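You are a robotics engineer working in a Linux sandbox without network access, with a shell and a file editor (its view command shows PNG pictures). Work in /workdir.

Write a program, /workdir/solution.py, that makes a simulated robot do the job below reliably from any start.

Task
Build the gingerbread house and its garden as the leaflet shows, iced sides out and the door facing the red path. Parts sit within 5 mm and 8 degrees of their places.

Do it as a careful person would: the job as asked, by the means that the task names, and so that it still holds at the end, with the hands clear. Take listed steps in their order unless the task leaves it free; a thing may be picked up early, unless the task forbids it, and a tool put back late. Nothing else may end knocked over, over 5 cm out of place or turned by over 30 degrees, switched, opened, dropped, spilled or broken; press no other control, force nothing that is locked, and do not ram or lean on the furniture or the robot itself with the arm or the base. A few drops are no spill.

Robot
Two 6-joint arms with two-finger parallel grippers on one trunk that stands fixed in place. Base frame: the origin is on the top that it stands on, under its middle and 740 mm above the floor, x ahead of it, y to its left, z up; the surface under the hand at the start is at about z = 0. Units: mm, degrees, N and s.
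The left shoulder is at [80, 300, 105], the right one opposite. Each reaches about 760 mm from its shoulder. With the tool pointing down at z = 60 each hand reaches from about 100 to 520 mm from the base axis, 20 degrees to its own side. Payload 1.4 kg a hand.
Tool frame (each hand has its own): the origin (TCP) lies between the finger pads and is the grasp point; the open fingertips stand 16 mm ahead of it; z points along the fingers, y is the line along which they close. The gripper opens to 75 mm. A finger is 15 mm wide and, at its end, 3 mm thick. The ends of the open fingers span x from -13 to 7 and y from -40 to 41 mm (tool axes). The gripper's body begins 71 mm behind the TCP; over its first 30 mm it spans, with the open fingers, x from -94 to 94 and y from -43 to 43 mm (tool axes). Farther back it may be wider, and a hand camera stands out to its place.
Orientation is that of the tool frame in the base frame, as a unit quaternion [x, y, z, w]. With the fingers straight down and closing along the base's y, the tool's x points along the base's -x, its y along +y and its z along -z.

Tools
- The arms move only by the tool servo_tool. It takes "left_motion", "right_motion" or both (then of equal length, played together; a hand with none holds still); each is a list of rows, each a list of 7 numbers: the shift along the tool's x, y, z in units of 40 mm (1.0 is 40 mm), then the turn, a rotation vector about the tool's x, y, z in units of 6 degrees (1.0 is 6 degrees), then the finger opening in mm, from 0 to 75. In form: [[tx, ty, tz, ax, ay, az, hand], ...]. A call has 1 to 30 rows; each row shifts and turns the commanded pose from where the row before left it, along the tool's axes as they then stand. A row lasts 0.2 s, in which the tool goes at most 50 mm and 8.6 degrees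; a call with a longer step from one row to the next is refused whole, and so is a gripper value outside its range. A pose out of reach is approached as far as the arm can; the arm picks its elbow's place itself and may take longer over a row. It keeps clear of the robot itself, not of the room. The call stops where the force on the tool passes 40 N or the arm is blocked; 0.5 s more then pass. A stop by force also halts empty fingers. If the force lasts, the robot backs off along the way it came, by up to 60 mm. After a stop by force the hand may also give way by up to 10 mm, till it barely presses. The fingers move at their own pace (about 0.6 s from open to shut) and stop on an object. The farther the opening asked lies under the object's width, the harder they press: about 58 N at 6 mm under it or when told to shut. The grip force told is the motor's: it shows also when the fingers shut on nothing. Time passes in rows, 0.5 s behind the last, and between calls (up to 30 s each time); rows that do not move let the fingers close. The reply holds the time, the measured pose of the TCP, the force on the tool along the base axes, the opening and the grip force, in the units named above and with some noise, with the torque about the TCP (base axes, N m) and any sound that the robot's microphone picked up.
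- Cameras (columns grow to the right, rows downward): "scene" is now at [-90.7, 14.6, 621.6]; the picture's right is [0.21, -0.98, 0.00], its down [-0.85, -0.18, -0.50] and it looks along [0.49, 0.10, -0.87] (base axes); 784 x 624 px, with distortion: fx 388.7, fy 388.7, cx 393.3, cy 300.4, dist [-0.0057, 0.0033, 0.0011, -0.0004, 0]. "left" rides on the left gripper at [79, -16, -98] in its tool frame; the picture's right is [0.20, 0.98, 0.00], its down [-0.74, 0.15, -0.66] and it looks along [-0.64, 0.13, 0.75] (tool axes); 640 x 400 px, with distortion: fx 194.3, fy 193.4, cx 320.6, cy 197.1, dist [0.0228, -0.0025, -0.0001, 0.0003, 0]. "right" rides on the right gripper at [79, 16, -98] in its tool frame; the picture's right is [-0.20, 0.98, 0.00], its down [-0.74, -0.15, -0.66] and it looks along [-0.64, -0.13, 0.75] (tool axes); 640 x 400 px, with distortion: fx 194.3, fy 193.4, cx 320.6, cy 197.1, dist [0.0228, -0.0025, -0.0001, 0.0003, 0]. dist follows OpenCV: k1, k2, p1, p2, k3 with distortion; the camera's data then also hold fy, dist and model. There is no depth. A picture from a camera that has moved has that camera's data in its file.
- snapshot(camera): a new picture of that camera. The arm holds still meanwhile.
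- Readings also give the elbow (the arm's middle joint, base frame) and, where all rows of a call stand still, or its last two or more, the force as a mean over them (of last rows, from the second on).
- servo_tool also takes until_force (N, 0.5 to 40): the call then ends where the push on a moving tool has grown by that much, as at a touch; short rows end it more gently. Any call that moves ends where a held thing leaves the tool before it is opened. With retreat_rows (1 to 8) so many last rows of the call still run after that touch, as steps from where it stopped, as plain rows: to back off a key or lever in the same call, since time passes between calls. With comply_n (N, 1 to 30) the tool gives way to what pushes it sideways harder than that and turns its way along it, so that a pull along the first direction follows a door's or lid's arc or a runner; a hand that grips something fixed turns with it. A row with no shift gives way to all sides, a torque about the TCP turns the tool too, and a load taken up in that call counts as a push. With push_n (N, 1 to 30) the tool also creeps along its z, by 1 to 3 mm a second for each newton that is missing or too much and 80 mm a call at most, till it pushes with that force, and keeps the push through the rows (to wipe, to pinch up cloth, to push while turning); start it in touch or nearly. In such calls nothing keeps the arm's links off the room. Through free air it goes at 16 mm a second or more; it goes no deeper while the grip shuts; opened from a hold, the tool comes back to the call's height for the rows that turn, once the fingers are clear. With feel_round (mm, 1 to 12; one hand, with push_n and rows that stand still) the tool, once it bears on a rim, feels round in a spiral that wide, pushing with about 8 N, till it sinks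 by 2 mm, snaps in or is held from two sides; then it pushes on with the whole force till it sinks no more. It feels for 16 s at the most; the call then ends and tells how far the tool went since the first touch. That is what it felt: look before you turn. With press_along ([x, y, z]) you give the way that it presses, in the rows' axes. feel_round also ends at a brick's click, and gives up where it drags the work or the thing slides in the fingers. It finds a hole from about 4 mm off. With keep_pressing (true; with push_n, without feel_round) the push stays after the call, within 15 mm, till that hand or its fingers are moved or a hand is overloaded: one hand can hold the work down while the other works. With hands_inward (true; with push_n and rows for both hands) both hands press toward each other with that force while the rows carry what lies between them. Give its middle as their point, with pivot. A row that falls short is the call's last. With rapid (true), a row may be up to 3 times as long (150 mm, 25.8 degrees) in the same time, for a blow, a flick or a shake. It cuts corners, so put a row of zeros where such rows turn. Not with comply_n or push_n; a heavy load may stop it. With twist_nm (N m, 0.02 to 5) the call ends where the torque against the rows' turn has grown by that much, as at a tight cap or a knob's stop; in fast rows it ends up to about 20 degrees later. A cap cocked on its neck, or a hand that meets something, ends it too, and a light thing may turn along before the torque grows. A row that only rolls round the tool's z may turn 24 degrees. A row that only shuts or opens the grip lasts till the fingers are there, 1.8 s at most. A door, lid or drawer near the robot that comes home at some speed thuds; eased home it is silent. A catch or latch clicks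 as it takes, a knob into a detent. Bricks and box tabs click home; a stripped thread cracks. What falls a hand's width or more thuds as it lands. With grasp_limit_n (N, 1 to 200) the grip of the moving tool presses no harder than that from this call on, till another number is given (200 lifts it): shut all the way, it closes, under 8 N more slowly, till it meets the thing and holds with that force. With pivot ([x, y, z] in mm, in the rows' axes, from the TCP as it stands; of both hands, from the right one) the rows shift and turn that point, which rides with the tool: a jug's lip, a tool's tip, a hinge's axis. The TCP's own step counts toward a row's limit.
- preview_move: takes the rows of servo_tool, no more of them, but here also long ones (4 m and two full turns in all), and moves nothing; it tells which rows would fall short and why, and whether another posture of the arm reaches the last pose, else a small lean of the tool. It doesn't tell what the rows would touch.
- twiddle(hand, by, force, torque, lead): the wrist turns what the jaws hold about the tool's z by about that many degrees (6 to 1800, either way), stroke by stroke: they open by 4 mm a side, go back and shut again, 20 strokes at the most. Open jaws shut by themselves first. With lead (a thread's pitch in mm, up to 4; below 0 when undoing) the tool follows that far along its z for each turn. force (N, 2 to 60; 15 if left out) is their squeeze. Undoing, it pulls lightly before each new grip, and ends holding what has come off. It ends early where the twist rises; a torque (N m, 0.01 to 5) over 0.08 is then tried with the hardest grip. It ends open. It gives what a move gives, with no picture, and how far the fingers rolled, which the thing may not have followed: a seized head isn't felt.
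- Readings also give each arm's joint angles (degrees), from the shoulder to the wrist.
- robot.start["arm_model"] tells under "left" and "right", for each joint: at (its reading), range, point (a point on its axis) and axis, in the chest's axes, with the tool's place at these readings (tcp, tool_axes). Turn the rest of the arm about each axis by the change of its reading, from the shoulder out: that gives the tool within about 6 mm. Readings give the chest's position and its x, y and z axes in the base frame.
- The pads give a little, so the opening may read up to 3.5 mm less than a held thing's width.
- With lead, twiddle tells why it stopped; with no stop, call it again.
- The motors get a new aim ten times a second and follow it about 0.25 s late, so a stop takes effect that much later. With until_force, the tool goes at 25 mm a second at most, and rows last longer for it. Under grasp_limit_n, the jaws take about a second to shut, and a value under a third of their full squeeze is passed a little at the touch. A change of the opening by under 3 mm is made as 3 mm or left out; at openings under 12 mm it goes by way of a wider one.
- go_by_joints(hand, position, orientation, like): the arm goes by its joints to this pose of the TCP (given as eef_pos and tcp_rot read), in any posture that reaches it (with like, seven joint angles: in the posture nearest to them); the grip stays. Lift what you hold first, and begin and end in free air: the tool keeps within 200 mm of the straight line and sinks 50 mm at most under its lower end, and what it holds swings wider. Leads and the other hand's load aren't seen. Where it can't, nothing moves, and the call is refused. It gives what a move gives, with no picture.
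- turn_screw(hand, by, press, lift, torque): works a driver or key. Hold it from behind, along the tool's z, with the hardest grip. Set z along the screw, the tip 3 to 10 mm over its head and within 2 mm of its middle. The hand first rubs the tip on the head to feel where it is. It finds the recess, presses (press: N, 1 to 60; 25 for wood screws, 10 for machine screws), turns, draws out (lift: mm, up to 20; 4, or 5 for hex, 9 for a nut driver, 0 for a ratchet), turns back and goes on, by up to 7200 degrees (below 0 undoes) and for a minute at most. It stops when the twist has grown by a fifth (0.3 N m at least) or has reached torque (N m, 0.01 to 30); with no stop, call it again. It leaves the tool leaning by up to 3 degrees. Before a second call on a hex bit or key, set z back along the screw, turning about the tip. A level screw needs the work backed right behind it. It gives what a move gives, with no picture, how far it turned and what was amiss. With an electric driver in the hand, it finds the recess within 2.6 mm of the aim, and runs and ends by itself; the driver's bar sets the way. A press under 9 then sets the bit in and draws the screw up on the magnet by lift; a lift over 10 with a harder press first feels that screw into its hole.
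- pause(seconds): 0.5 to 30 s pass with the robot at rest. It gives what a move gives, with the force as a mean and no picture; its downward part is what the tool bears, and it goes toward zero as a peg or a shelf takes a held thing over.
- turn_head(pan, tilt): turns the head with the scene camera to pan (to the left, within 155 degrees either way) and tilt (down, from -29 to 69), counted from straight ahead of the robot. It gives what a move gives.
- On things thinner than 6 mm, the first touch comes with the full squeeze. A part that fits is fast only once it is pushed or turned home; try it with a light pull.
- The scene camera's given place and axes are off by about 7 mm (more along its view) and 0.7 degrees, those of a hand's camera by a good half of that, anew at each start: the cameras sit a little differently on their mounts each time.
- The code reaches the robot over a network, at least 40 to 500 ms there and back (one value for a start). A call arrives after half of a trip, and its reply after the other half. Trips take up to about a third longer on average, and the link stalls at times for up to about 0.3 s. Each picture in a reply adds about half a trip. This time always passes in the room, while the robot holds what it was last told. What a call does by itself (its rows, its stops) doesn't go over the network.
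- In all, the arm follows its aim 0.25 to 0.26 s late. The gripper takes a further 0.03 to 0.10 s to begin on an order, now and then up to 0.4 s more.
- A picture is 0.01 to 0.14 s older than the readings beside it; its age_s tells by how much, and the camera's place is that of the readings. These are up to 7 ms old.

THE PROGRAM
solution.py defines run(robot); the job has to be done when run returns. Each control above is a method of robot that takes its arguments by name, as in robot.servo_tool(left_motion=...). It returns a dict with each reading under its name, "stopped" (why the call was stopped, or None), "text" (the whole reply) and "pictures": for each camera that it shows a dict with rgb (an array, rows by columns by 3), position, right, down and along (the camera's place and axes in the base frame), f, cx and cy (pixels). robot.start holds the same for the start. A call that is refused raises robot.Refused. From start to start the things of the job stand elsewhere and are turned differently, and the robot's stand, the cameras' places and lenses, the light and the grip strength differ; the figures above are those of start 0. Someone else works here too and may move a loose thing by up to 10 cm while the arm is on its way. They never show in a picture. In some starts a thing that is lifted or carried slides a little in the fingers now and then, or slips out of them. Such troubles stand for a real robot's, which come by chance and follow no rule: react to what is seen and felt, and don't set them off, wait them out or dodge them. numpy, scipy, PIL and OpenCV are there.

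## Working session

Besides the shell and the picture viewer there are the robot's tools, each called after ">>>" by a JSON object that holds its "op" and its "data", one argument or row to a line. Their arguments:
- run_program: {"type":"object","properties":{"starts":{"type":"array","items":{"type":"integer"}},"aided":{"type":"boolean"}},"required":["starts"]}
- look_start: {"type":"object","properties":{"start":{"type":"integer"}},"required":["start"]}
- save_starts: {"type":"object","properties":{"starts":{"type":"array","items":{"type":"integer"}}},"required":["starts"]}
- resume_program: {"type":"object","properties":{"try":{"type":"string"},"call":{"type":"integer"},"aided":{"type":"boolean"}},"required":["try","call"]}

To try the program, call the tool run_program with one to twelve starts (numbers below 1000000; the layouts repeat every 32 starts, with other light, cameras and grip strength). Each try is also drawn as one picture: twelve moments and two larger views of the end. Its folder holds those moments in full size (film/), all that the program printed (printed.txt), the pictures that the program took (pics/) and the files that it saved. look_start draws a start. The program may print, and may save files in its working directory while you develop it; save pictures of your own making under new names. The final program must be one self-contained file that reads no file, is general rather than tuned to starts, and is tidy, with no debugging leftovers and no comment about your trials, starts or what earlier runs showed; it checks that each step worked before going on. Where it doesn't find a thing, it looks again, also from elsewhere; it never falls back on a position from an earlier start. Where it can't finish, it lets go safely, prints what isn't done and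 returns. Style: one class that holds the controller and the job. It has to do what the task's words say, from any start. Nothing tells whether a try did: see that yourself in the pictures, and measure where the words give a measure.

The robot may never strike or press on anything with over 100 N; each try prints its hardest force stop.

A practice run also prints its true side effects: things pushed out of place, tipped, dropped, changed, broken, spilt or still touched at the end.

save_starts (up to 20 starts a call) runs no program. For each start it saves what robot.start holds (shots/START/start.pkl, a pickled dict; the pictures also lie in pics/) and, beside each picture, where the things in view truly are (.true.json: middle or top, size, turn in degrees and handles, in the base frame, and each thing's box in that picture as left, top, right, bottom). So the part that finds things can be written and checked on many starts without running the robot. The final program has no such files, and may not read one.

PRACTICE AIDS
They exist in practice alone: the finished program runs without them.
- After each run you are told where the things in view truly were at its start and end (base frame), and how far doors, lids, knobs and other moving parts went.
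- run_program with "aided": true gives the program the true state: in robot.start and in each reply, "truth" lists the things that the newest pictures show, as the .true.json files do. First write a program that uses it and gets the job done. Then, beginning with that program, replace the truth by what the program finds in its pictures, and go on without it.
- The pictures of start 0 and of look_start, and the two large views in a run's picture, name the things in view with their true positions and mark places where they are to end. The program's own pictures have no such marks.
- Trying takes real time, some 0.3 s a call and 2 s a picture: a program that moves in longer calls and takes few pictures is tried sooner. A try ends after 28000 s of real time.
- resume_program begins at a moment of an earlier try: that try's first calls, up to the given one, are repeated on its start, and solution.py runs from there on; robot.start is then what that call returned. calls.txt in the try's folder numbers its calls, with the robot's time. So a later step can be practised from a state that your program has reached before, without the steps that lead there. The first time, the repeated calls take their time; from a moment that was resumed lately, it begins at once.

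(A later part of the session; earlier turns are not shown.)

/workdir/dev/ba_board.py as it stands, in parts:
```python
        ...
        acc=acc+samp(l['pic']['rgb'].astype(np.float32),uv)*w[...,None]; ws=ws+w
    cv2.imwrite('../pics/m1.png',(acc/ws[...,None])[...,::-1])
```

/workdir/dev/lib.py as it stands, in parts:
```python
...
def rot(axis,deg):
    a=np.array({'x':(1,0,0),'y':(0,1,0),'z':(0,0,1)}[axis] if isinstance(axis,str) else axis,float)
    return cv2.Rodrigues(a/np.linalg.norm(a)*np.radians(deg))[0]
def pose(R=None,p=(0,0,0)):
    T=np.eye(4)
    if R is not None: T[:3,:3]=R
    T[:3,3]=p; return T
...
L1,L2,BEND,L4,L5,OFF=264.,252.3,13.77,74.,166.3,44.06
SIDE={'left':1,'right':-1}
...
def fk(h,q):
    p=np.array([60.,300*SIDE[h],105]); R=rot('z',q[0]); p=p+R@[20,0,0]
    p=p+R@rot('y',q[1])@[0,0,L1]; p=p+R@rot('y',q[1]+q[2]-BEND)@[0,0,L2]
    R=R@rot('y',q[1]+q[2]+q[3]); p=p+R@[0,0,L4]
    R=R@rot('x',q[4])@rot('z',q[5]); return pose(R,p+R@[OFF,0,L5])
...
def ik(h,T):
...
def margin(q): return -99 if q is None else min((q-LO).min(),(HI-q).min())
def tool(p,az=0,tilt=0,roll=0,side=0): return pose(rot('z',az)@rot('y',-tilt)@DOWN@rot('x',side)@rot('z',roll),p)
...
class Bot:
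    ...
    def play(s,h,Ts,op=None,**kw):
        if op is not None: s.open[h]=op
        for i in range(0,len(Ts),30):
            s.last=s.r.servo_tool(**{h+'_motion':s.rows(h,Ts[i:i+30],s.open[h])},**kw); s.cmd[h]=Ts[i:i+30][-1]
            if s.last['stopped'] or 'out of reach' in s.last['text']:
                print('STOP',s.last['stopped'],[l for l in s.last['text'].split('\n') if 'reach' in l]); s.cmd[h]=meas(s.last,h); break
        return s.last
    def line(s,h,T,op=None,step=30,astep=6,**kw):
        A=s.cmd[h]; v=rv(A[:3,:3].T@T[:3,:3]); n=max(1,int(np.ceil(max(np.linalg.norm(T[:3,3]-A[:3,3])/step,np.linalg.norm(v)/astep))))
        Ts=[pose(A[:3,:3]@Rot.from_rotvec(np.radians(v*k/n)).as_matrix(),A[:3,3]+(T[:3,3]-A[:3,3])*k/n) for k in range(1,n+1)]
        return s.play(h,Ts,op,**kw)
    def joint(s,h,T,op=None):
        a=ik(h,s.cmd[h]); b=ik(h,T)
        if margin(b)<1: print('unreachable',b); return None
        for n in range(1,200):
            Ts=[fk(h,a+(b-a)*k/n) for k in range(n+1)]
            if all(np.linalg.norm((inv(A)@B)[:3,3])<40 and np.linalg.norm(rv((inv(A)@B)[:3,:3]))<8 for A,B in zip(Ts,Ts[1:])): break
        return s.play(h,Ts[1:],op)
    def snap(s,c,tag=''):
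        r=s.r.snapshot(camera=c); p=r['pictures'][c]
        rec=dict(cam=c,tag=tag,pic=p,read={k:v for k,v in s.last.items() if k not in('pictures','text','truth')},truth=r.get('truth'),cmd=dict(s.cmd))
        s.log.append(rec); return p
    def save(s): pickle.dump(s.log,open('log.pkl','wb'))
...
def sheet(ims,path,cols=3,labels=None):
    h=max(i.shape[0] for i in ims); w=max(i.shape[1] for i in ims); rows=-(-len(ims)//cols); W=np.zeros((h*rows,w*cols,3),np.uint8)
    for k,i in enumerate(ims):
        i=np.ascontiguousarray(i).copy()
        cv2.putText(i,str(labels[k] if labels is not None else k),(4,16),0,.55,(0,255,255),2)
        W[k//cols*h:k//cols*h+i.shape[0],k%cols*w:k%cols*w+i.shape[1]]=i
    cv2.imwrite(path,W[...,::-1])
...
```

```bash
cd /workdir
cd dev && python3 - <<'E'
from lib import *
L=pickle.load(open('../runs/007_start2/log.pkl','rb')); ims=[]
for i in (0,3,5):
    im=cv2.resize(np.clip(255*(L[i]['pic']['rgb'][150:400,140:520]/255.)**.6,0,255).astype(np.uint8),None,fx=2.5,fy=2.5,interpolation=cv2.INTER_CUBIC)
    for x in range(160,520,40): cv2.putText(im,str(x),(int((x-140+.5)*2.5),12),0,.4,(255,0,0),1); im[:,int((x-140+.5)*2.5)][::6]=(255,0,0)
    for y in range(160,400,40): cv2.putText(im,str(y),(0,int((y-150+.5)*2.5)),0,.4,(255,0,0),1); im[int((y-150+.5)*2.5),::6]=(255,0,0)
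    ims.append(im)
sheet(ims,'../pics/m1.png',2,['']*3)
E
```

```text
(no output)
```

View /workdir/pics/m1.png

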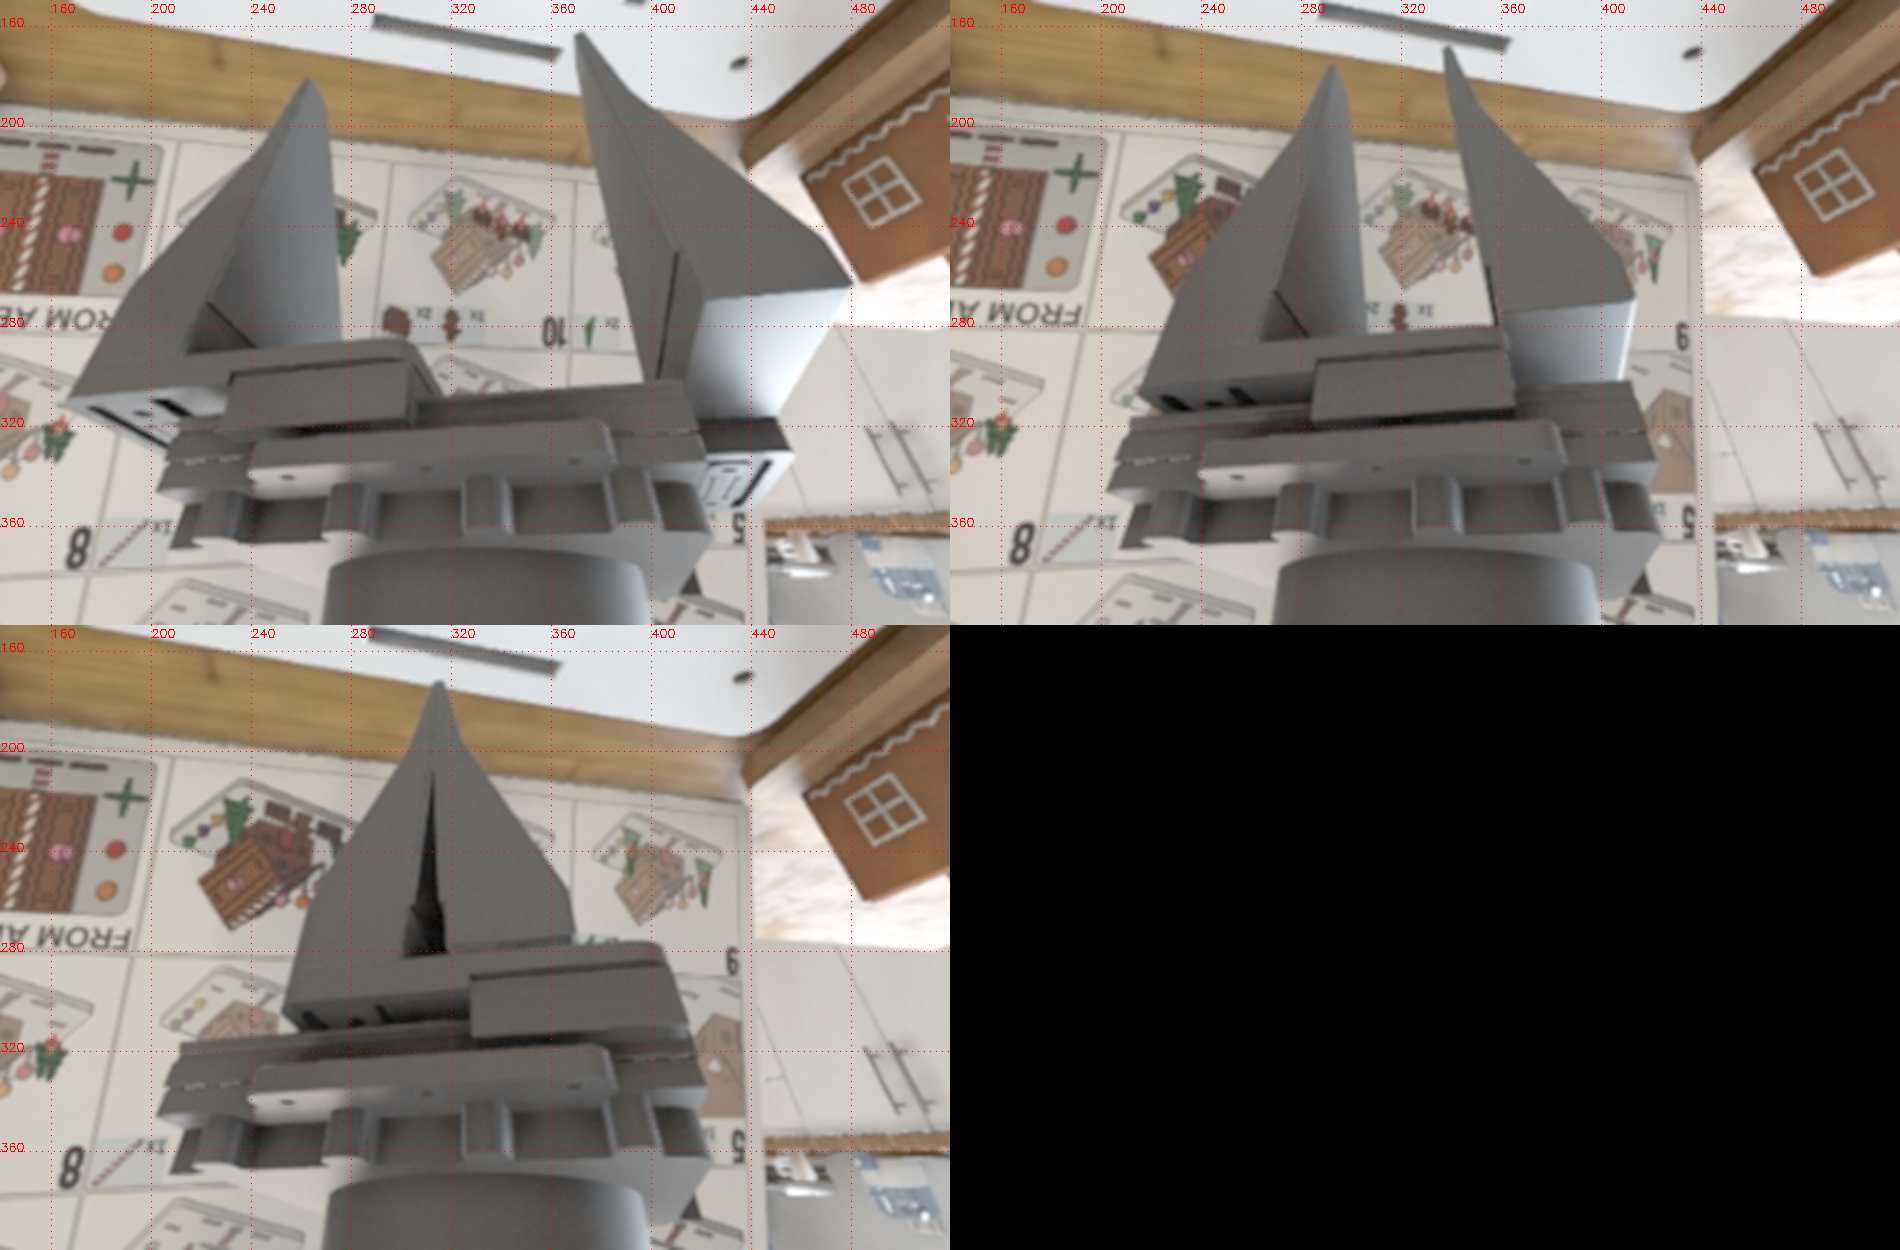

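```bash
cd /workdir
cat > dev/cal2.py <<'E'
from lib import *
def frames(h,q):
    p0=np.array([60.,300*SIDE[h],105]); R=rot('z',q[0]); p1=p0+R@[20,0,0]; y=R[:,1]
    p2=p1+R@rot('y',q[1])@[0,0,L1]; p3=p2+R@rot('y',q[1]+q[2]-BEND)@[0,0,L2]
    R=R@rot('y',q[1]+q[2]+q[3]); p4=p3+R@[0,0,L4]; x=R[:,0]; R=R@rot('x',q[4])@rot('z',q[5])
    return [p0,p1,p2,p3,p4,p4],[np.array([0,0,1.]),y,y,y,x,R[:,2]],pose(R,p4+R@[OFF,0,L5])
def grav(h,q):
    P,A,T=frames(h,q); ms=[(1,1.5,(P[1]+P[2])/2),(2,1.,(P[2]+P[3])/2),(3,.45,(P[3]+P[4])/2),(4,.4,P[4]),(5,.7,(T@[-35,0,-95,1])[:3])]
    return np.array([sum(np.cross(c-P[j],[0,0,-9.81*m])@A[j] for k,m,c in ms if k>=j)/1000 for j in range(6)])
C={'right':([-1.25,-1.14,-.5,.6,-.4,-3.93],[0,.08,.29,.38,2.63,.44],[3.13,-.54,-1.96,.13,-.05,-.44]),'left':([.01,-.57,.66,-.22,-1.46,-3.45],[0,.04,0,.65,1.22,.5],[-.97,-4.69,-.49,-.17,.5,.38])}
def err(h,q): return np.array(C[h][0])+np.array(C[h][1])*grav(h,q)
def tocmd(h,T): q=ik(h,T); return fk(h,q-err(h,q))
def totrue(h,T): q=ik(h,T); return fk(h,q+err(h,q))
W=np.array([.45,1,-1,.9,.8,-.6])
class B2(Bot):
    def settle(s,h,a=1.6,n=8):
        q=ik(h,s.cmd[h]); s.play(h,[fk(h,q+W*a*(1-k/n)*(-1)**k) for k in range(n+1)])
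    def J(s,h,T,op=None):
        if margin(ik(h,T))<2: print('NO',T[:3,3],ik(h,T)); return None
        return s.joint(h,tocmd(h,T),op)
    def Ln(s,h,T,op=None,**k): return s.line(h,tocmd(h,T),op,**k)
    def grip(s,h,op,**k): s.play(h,[s.cmd[h]],op,**k); print('grip',s.last[h+'_gripper_width'],s.last[h+'_grip_force'])
def up(T,d): return pose(None,d if np.ndim(d) else [0,0,d])@T
def lookat(h,c,target,rng,n=4000,zmin=70):
    best=None
    for _ in range(n):
        T=tool([0,0,0],rng.uniform(-180,180),rng.uniform(-30,70),rng.uniform(-100,100)); T[:3,3]=np.array(c)-T[:3,:3]@[79,-16*SIDE[h],-98]
        d=T[:3,:3].T@(np.array(target)-c); d/=np.linalg.norm(d); sc=d@[-.2,.05*SIDE[h],.98]
        if T[2,3]>zmin and (best is None or sc>best[0]) and margin(ik(h,T))>6: best=(sc,T)
    return best
E
cat > solution.py <<'E'
import sys; sys.path.insert(0,'/workdir/dev')
from cal2 import *
import time
np.set_printoptions(precision=2,suppress=True,linewidth=170)
def run(robot):
    b=B2(robot); rng=np.random.default_rng(1); t0=time.time()
    b.line('left',tool([370,300,165],0,20)); b.line('left',tool([330,330,210],10,35))
    b.line('right',tool([170,-540,190],-58,25)); b.J('right',tool([300,-330,200],0,30))
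    # gripper views
    b.J('right',tool([290,-130,250],70,50))
    for roll,az,op in ((0,0,30),(0,-20,75),(-90,0,30),(90,0,30)):
        b.J('left',tool([330,20,170],az,25,roll),op); b.settle('left'); b.snap('right',('grip',op)); b.snap('scene',('grip',op))
    b.J('left',tool([330,200,210],-10,35)); b.J('right',tool([300,-330,200],0,30))
    h='right'
    for name,(x,y,z),(px,py) in (('lower',(457,-339,55),(395,-195)),('upper',(457,-467,62),(395,-85)),('fence',(381,-339,38),(300,-195)),('man',(381,-467,52),(300,-85))):
        G=tool([x,y,z],0,25); b.J(h,up(G,90),30); b.Ln(h,up(G,30)); b.settle(h); b.snap(h,(name,'pre')); b.Ln(h,G,step=10); b.settle(h); b.snap(h,(name,'at'))
        b.grip(h,0); b.snap(h,(name,'shut')); b.Ln(h,up(G,25),step=5); b.snap(h,(name,'lift')); b.Ln(h,up(G,90)); print(name,b.last[h+'_gripper_width'])
        P=pose(None,[px,py,21])@pose(rot('x',-35))@pose(None,[0,0,z-5])@tool([0,0,0],0,25)
        b.J(h,up(P,70)); b.Ln(h,P,step=10); b.grip(h,40); b.Ln(h,up(P,70)); b.snap('scene',name)
    for c in ((370,-200,130),(370,-100,130),(280,-200,130),(280,-100,130),(330,-150,150),(350,-60,150)):
        for k in range(2):
            s,T=lookat(h,np.array(c)+rng.normal(size=3)*10,[c[0]+10,c[1]+25,20],rng,1500,50); print(s)
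            b.J(h,T,75); b.snap(h,'flat')
    b.save(); print(time.time()-t0)
E
```

```text
(no output)
```

>>> {"op": "run_program", "data": {
  "starts": [2],
  "aided": true
}}

```text
start 2: the program ran to its end; ended at 179 s after 114 calls; force stops 0; side effects: ginger trunk0 broken; ginger crown0 broken; ginger man broken; picture: runs/011_start2/film.png
truly, at the start (base frame, mm): snow board middle [327.0, -120.0, 9.0], turned -92.0 degrees; front gable middle [426.0, 266.0, 68.0], turned -2.0 degrees; side wall middle [421.0, 140.0, 40.0], turned -2.0 degrees; roof panel middle [161.0, 89.0, 25.0], turned 31.0 degrees; lower tree half middle [457.0, -339.0, 39.0], turned 0.0 degrees; upper tree half middle [457.0, -467.0, 45.0], turned 0.0 degrees; garden fence middle [381.0, -339.0, 27.0], turned 0.0 degrees; back gable middle [424.0, 204.0, 68.0], turned -2.0 degrees; side wall middle [419.0, 76.0, 40.0], turned -2.0 degrees; roof panel middle [234.0, 312.0, 28.0], turned 178.0 degrees; lower tree half middle [457.0, -403.0, 39.0], turned 0.0 degrees; upper tree half middle [457.0, -531.0, 45.0], turned 0.0 degrees; garden fence middle [381.0, -403.0, 27.0], turned 0.0 degrees; gingerbread man middle [381.0, -467.0, 37.0], turned 0.0 degrees; candy stick middle [235.0, -435.0, 26.0], turned -90.0 degrees; red lollipop middle [490.0, -634.0, 8.0], turned 140.0 degrees
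truly, at the end (base frame, mm): snow board middle [327.0, -120.0, 9.0], turned -92.0 degrees; front gable middle [426.0, 266.0, 68.0], turned -2.0 degrees; side wall middle [421.0, 140.0, 40.0], turned -2.0 degrees; roof panel middle [161.0, 89.0, 25.0], turned 31.0 degrees; lower tree half middle [393.0, -155.0, 20.0], turned -3.0 degrees; upper tree half middle [388.0, -37.0, 20.0], turned -3.0 degrees; garden fence middle [294.0, -167.0, 21.0], turned -2.0 degrees; back gable middle [424.0, 204.0, 68.0], turned -2.0 degrees; side wall middle [419.0, 76.0, 40.0], turned -2.0 degrees; roof panel middle [234.0, 312.0, 28.0], turned 178.0 degrees; upper tree half middle [459.0, -526.0, 45.0], turned 1.0 degrees; gingerbread man middle [286.0, -53.0, 20.0], turned 2.0 degrees; candy stick middle [235.0, -434.0, 26.0], turned -89.0 degrees; red lollipop middle [490.0, -634.0, 8.0], turned 140.0 degrees; yellow gumdrop middle [185.0, -167.0, 15.0], turned 126.0 degrees; green gumdrop middle [306.0, -465.0, 31.0], turned 1.0 degrees
NO [330.  20. 170.] [ -49.75    3.59   94.93   64.71  -18.82 -136.95]
STOP None ['left hand out of reach, approached as far as the arm can: row 2 (row 2: the arm would meet the other arm; short by 5.0 mm and 2.0 degrees)']
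grip 2.9 54.2
lower 2.3
grip 40.3 0.2
grip 3.2 54.1
upper 2.3
NO [395.   -52.31 137.69] [ 48.54  55.2   26.7  106.5   41.37  43.72]
grip 40.3 0.0
STOP None ['right hand out of reach, approached as far as the arm can: row 2 (row 2: joint 4 at its end (1 is at the shoulder); short by 25.0 mm and 0.0 degrees)']
grip 4.1 54.2
fence 3.8
grip 39.7 0.1
grip 3.2 53.7
man 2.3
NO [300.   -58.04 129.5 ] [58.27 34.06 66.2  96.24 39.26 56.2 ]
grip 40.3 0.1
STOP None ['right hand out of reach, approached as far as the arm can: row 2 (row 2: joint 4 at its end (1 is at the shoulder); short by 13.0 mm and 0.0 degrees)']
0.9774028114415352
0.9949915915984967
0.9540634490392229
0.9975931466535055
0.9805519930438844
0.9963884024154815
0.9864320226479584
0.9489943405494485
1.0013983922228455
1.00141919994126
1.0012895425268893
1.0012648339848853
225.53059434890747
```

```bash
cd /workdir; ls; ls dev runs; wc -l dev/*.py; cat solution.py
```

```text
dev
pics
runs
shots
solution.py
start0
dev:
__pycache__
armfit.py
ba_board.py
board_views.pkl
cal2.py
lib.py

runs:
002_start1
003_start0
004_start0
005_start0
006_start2
007_start2
008_start2
009_start2
010_start2
011_start2
   27 dev/armfit.py
   83 dev/ba_board.py
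   30 dev/cal2.py
   98 dev/lib.py
  238 total
import sys; sys.path.insert(0,'/workdir/dev')
from cal2 import *
import time
np.set_printoptions(precision=2,suppress=True,linewidth=170)
def run(robot):
    b=B2(robot); rng=np.random.default_rng(1); t0=time.time()
    b.line('left',tool([370,300,165],0,20)); b.line('left',tool([330,330,210],10,35))
    b.line('right',tool([170,-540,190],-58,25)); b.J('right',tool([300,-330,200],0,30))
    # gripper views
    b.J('right',tool([290,-130,250],70,50))
    for roll,az,op in ((0,0,30),(0,-20,75),(-90,0,30),(90,0,30)):
        b.J('left',tool([330,20,170],az,25,roll),op); b.settle('left'); b.snap('right',('grip',op)); b.snap('scene',('grip',op))
    b.J('left',tool([330,200,210],-10,35)); b.J('right',tool([300,-330,200],0,30))
    h='right'
    for name,(x,y,z),(px,py) in (('lower',(457,-339,55),(395,-195)),('upper',(457,-467,62),(395,-85)),('fence',(381,-339,38),(300,-195)),('man',(381,-467,52),(300,-85))):
        G=tool([x,y,z],0,25); b.J(h,up(G,90),30); b.Ln(h,up(G,30)); b.settle(h); b.snap(h,(name,'pre')); b.Ln(h,G,step=10); b.settle(h); b.snap(h,(name,'at'))
        b.grip(h,0); b.snap(h,(name,'shut')); b.Ln(h,up(G,25),step=5); b.snap(h,(name,'lift')); b.Ln(h,up(G,90)); print(name,b.last[h+'_gripper_width'])
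        P=pose(None,[px,py,21])@pose(rot('x',-35))@pose(None,[0,0,z-5])@tool([0,0,0],0,25)
        b.J(h,up(P,70)); b.Ln(h,P,step=10); b.grip(h,40); b.Ln(h,up(P,70)); b.snap('scene',name)
    for c in ((370,-200,130),(370,-100,130),(280,-200,130),(280,-100,130),(330,-150,150),(350,-60,150)):
        for k in range(2):
            s,T=lookat(h,np.array(c)+rng.normal(size=3)*10,[c[0]+10,c[1]+25,20],rng,1500,50); print(s)
            b.J(h,T,75); b.snap(h,'flat')
    b.save(); print(time.time()-t0)
```

```bash
cd /workdir; cat dev/lib.py; cat dev/cal2.py
```

```text
import numpy as np, cv2, json, pickle
from scipy.spatial.transform import Rotation as Rot
def rot(axis,deg):
    a=np.array({'x':(1,0,0),'y':(0,1,0),'z':(0,0,1)}[axis] if isinstance(axis,str) else axis,float)
    return cv2.Rodrigues(a/np.linalg.norm(a)*np.radians(deg))[0]
def pose(R=None,p=(0,0,0)):
    T=np.eye(4)
    if R is not None: T[:3,:3]=R
    T[:3,3]=p; return T
def inv(T): return pose(T[:3,:3].T,-T[:3,:3].T@T[:3,3])
def rv(R): return np.degrees(Rot.from_matrix(R).as_rotvec())
DOWN=np.diag([-1.,1,-1])
L1,L2,BEND,L4,L5,OFF=264.,252.3,13.77,74.,166.3,44.06
SIDE={'left':1,'right':-1}
# canonical joints: pan(+z), q2,q3,q4, yaw (about link x = tool x), roll (about tool z)
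def fk(h,q):
    p=np.array([60.,300*SIDE[h],105]); R=rot('z',q[0]); p=p+R@[20,0,0]
    p=p+R@rot('y',q[1])@[0,0,L1]; p=p+R@rot('y',q[1]+q[2]-BEND)@[0,0,L2]
    R=R@rot('y',q[1]+q[2]+q[3]); p=p+R@[0,0,L4]
    R=R@rot('x',q[4])@rot('z',q[5]); return pose(R,p+R@[OFF,0,L5])
def canon(h,a):
    s=SIDE[h]; return np.array([-s*a[0],a[1],a[3],a[4],-s*(a[5]-90),-s*a[6]])
def ik(h,T):
    R=T[:3,:3]; w=T[:3,3]-R@[OFF,0,L5]-[60.,300*SIDE[h],105]
    pan=np.degrees(np.arctan2(w[1],w[0])); M=rot('z',-pan)@R
    z=M[:,2]; pitch=np.degrees(np.arctan2(z[0],z[2]))%360; yaw=-np.degrees(np.arcsin(np.clip(z[1],-1,1)))
    N=rot('x',-yaw)@rot('y',-pitch)@M; roll=np.degrees(np.arctan2(N[1,0],N[0,0]))
    r=np.hypot(w[0],w[1])-20-L4*np.sin(np.radians(pitch)); u=w[2]-L4*np.cos(np.radians(pitch))
    d=np.hypot(r,u); c=(d*d-L1*L1-L2*L2)/(2*L1*L2)
    if abs(c)>1: return None
    e=np.arccos(c); q2=np.degrees(np.arctan2(r,u)-np.arctan2(L2*np.sin(e),L1+L2*np.cos(e))); q3=np.degrees(e)+BEND
    return np.array([pan,q2,q3,pitch-q2-q3,yaw,roll])
LO=np.array([-148,-88,2,-88,-88,-118.]);HI=np.array([148,118,175,88,88,118.])
def margin(q): return -99 if q is None else min((q-LO).min(),(HI-q).min())
def tool(p,az=0,tilt=0,roll=0,side=0): return pose(rot('z',az)@rot('y',-tilt)@DOWN@rot('x',side)@rot('z',roll),p)
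def meas(r,h): return pose(Rot.from_quat(r[h+'_tcp_rot']).as_matrix(),r[h+'_eef_pos'])
class Bot:
    def __init__(s,robot):
        s.r=robot; s.last=robot.start; s.cmd={h:meas(s.last,h) for h in SIDE}; s.open={h:75 for h in SIDE}; s.n=0; s.log=[]
    def rows(s,h,Ts,op):
        out=[];A=s.cmd[h]
        for B in Ts:
            D=inv(A)@B; out.append(list(map(float,np.r_[D[:3,3]/40,rv(D[:3,:3])/6,op]))); A=B
        return out
    def play(s,h,Ts,op=None,**kw):
        if op is not None: s.open[h]=op
        for i in range(0,len(Ts),30):
            s.last=s.r.servo_tool(**{h+'_motion':s.rows(h,Ts[i:i+30],s.open[h])},**kw); s.cmd[h]=Ts[i:i+30][-1]
            if s.last['stopped'] or 'out of reach' in s.last['text']:
                print('STOP',s.last['stopped'],[l for l in s.last['text'].split('\n') if 'reach' in l]); s.cmd[h]=meas(s.last,h); break
        return s.last
    def line(s,h,T,op=None,step=30,astep=6,**kw):
        A=s.cmd[h]; v=rv(A[:3,:3].T@T[:3,:3]); n=max(1,int(np.ceil(max(np.linalg.norm(T[:3,3]-A[:3,3])/step,np.linalg.norm(v)/astep))))
        Ts=[pose(A[:3,:3]@Rot.from_rotvec(np.radians(v*k/n)).as_matrix(),A[:3,3]+(T[:3,3]-A[:3,3])*k/n) for k in range(1,n+1)]
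        return s.play(h,Ts,op,**kw)
    def joint(s,h,T,op=None):
        a=ik(h,s.cmd[h]); b=ik(h,T)
        if margin(b)<1: print('unreachable',b); return None
        for n in range(1,200):
            Ts=[fk(h,a+(b-a)*k/n) for k in range(n+1)]
            if all(np.linalg.norm((inv(A)@B)[:3,3])<40 and np.linalg.norm(rv((inv(A)@B)[:3,:3]))<8 for A,B in zip(Ts,Ts[1:])): break
        return s.play(h,Ts[1:],op)
    def snap(s,c,tag=''):
        r=s.r.snapshot(camera=c); p=r['pictures'][c]
        rec=dict(cam=c,tag=tag,pic=p,read={k:v for k,v in s.last.items() if k not in('pictures','text','truth')},truth=r.get('truth'),cmd=dict(s.cmd))
        s.log.append(rec); return p
    def save(s): pickle.dump(s.log,open('log.pkl','wb'))
def K(p): return np.array([[p['f'],0,p['cx']],[0,p['fy'],p['cy']],[0,0,1.]])
def campose(p):
    R=np.array([p['right'],p['down'],p['along']],float).T; u,_,v=np.linalg.svd(R); return pose(u@v,p['position'])
def ray(p,uv,T=None):
    T=campose(p) if T is None else T
    n=cv2.undistortPoints(np.array(uv,float).reshape(-1,1,2),K(p),np.array(p['dist'],float)).reshape(-1,2)
    return T[:3,3],np.c_[n,np.ones(len(n))]@T[:3,:3].T
def onz(p,uv,z=0,T=None):
    o,d=ray(p,uv,T); return o+d*((z-o[2])/d[:,2:3])
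def proj(p,X,T=None):
    T=campose(p) if T is None else T
    Y=(np.array(X,float).reshape(-1,3)-T[:3,3])@T[:3,:3]
    return cv2.projectPoints(Y,np.zeros(3),np.zeros(3),K(p),np.array(p['dist'],float))[0].reshape(-1,2)
def sheet(ims,path,cols=3,labels=None):
    h=max(i.shape[0] for i in ims); w=max(i.shape[1] for i in ims); rows=-(-len(ims)//cols); W=np.zeros((h*rows,w*cols,3),np.uint8)
    for k,i in enumerate(ims):
        i=np.ascontiguousarray(i).copy()
        cv2.putText(i,str(labels[k] if labels is not None else k),(4,16),0,.55,(0,255,255),2)
        W[k//cols*h:k//cols*h+i.shape[0],k%cols*w:k%cols*w+i.shape[1]]=i
    cv2.imwrite(path,W[...,::-1])
def jac(h,q):
    T=fk(h,q); return np.array([np.r_[(fk(h,q+e*.01)[:3,3]-T[:3,3]),rv(fk(h,q+e*.01)[:3,:3]@T[:3,:3].T)]/.01 for e in np.eye(6)]).T
def readq(r,h):
    q=canon(h,r[h+'_joint angles']); J=jac(h,q)[:3]; e=np.array(r[h+'_eef_pos'])-fk(h,q)[:3,3]
    return q+J.T@np.linalg.solve(J@J.T+np.eye(3)*4,e)
def plot(series,w=600,h=300,title=''):
    im=np.full((h,w,3),255,np.uint8); al=np.vstack([np.c_[x,y] for x,y in series]); lo=al.min(0); hi=al.max(0)+1e-9
    for k,(x,y) in enumerate(series):
        P=np.c_[10+(np.array(x)-lo[0])/(hi[0]-lo[0])*(w-20),h-10-(np.array(y)-lo[1])/(hi[1]-lo[1])*(h-40)].astype(np.int32); c=[(255,0,0),(0,0,255),(0,150,0),(150,0,150),(0,0,0)][k%5]
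        cv2.polylines(im,[P],False,c,1,cv2.LINE_AA); [cv2.circle(im,tuple(map(int,p)),2,c,-1) for p in P]
    cv2.putText(im,'%s y %.2f..%.2f'%(title,lo[1],hi[1]),(40,16),0,.5,(0,0,0),1); return im
from lib import *
def frames(h,q):
    p0=np.array([60.,300*SIDE[h],105]); R=rot('z',q[0]); p1=p0+R@[20,0,0]; y=R[:,1]
    p2=p1+R@rot('y',q[1])@[0,0,L1]; p3=p2+R@rot('y',q[1]+q[2]-BEND)@[0,0,L2]
    R=R@rot('y',q[1]+q[2]+q[3]); p4=p3+R@[0,0,L4]; x=R[:,0]; R=R@rot('x',q[4])@rot('z',q[5])
    return [p0,p1,p2,p3,p4,p4],[np.array([0,0,1.]),y,y,y,x,R[:,2]],pose(R,p4+R@[OFF,0,L5])
def grav(h,q):
    P,A,T=frames(h,q); ms=[(1,1.5,(P[1]+P[2])/2),(2,1.,(P[2]+P[3])/2),(3,.45,(P[3]+P[4])/2),(4,.4,P[4]),(5,.7,(T@[-35,0,-95,1])[:3])]
    return np.array([sum(np.cross(c-P[j],[0,0,-9.81*m])@A[j] for k,m,c in ms if k>=j)/1000 for j in range(6)])
C={'right':([-1.25,-1.14,-.5,.6,-.4,-3.93],[0,.08,.29,.38,2.63,.44],[3.13,-.54,-1.96,.13,-.05,-.44]),'left':([.01,-.57,.66,-.22,-1.46,-3.45],[0,.04,0,.65,1.22,.5],[-.97,-4.69,-.49,-.17,.5,.38])}
def err(h,q): return np.array(C[h][0])+np.array(C[h][1])*grav(h,q)
def tocmd(h,T): q=ik(h,T); return fk(h,q-err(h,q))
def totrue(h,T): q=ik(h,T); return fk(h,q+err(h,q))
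W=np.array([.45,1,-1,.9,.8,-.6])
class B2(Bot):
    def settle(s,h,a=1.6,n=8):
        q=ik(h,s.cmd[h]); s.play(h,[fk(h,q+W*a*(1-k/n)*(-1)**k) for k in range(n+1)])
    def J(s,h,T,op=None):
        if margin(ik(h,T))<2: print('NO',T[:3,3],ik(h,T)); return None
        return s.joint(h,tocmd(h,T),op)
    def Ln(s,h,T,op=None,**k): return s.line(h,tocmd(h,T),op,**k)
    def grip(s,h,op,**k): s.play(h,[s.cmd[h]],op,**k); print('grip',s.last[h+'_gripper_width'],s.last[h+'_grip_force'])
def up(T,d): return pose(None,d if np.ndim(d) else [0,0,d])@T
def lookat(h,c,target,rng,n=4000,zmin=70):
    best=None
    for _ in range(n):
        T=tool([0,0,0],rng.uniform(-180,180),rng.uniform(-30,70),rng.uniform(-100,100)); T[:3,3]=np.array(c)-T[:3,:3]@[79,-16*SIDE[h],-98]
        d=T[:3,:3].T@(np.array(target)-c); d/=np.linalg.norm(d); sc=d@[-.2,.05*SIDE[h],.98]
        if T[2,3]>zmin and (best is None or sc>best[0]) and margin(ik(h,T))>6: best=(sc,T)
    return best
```

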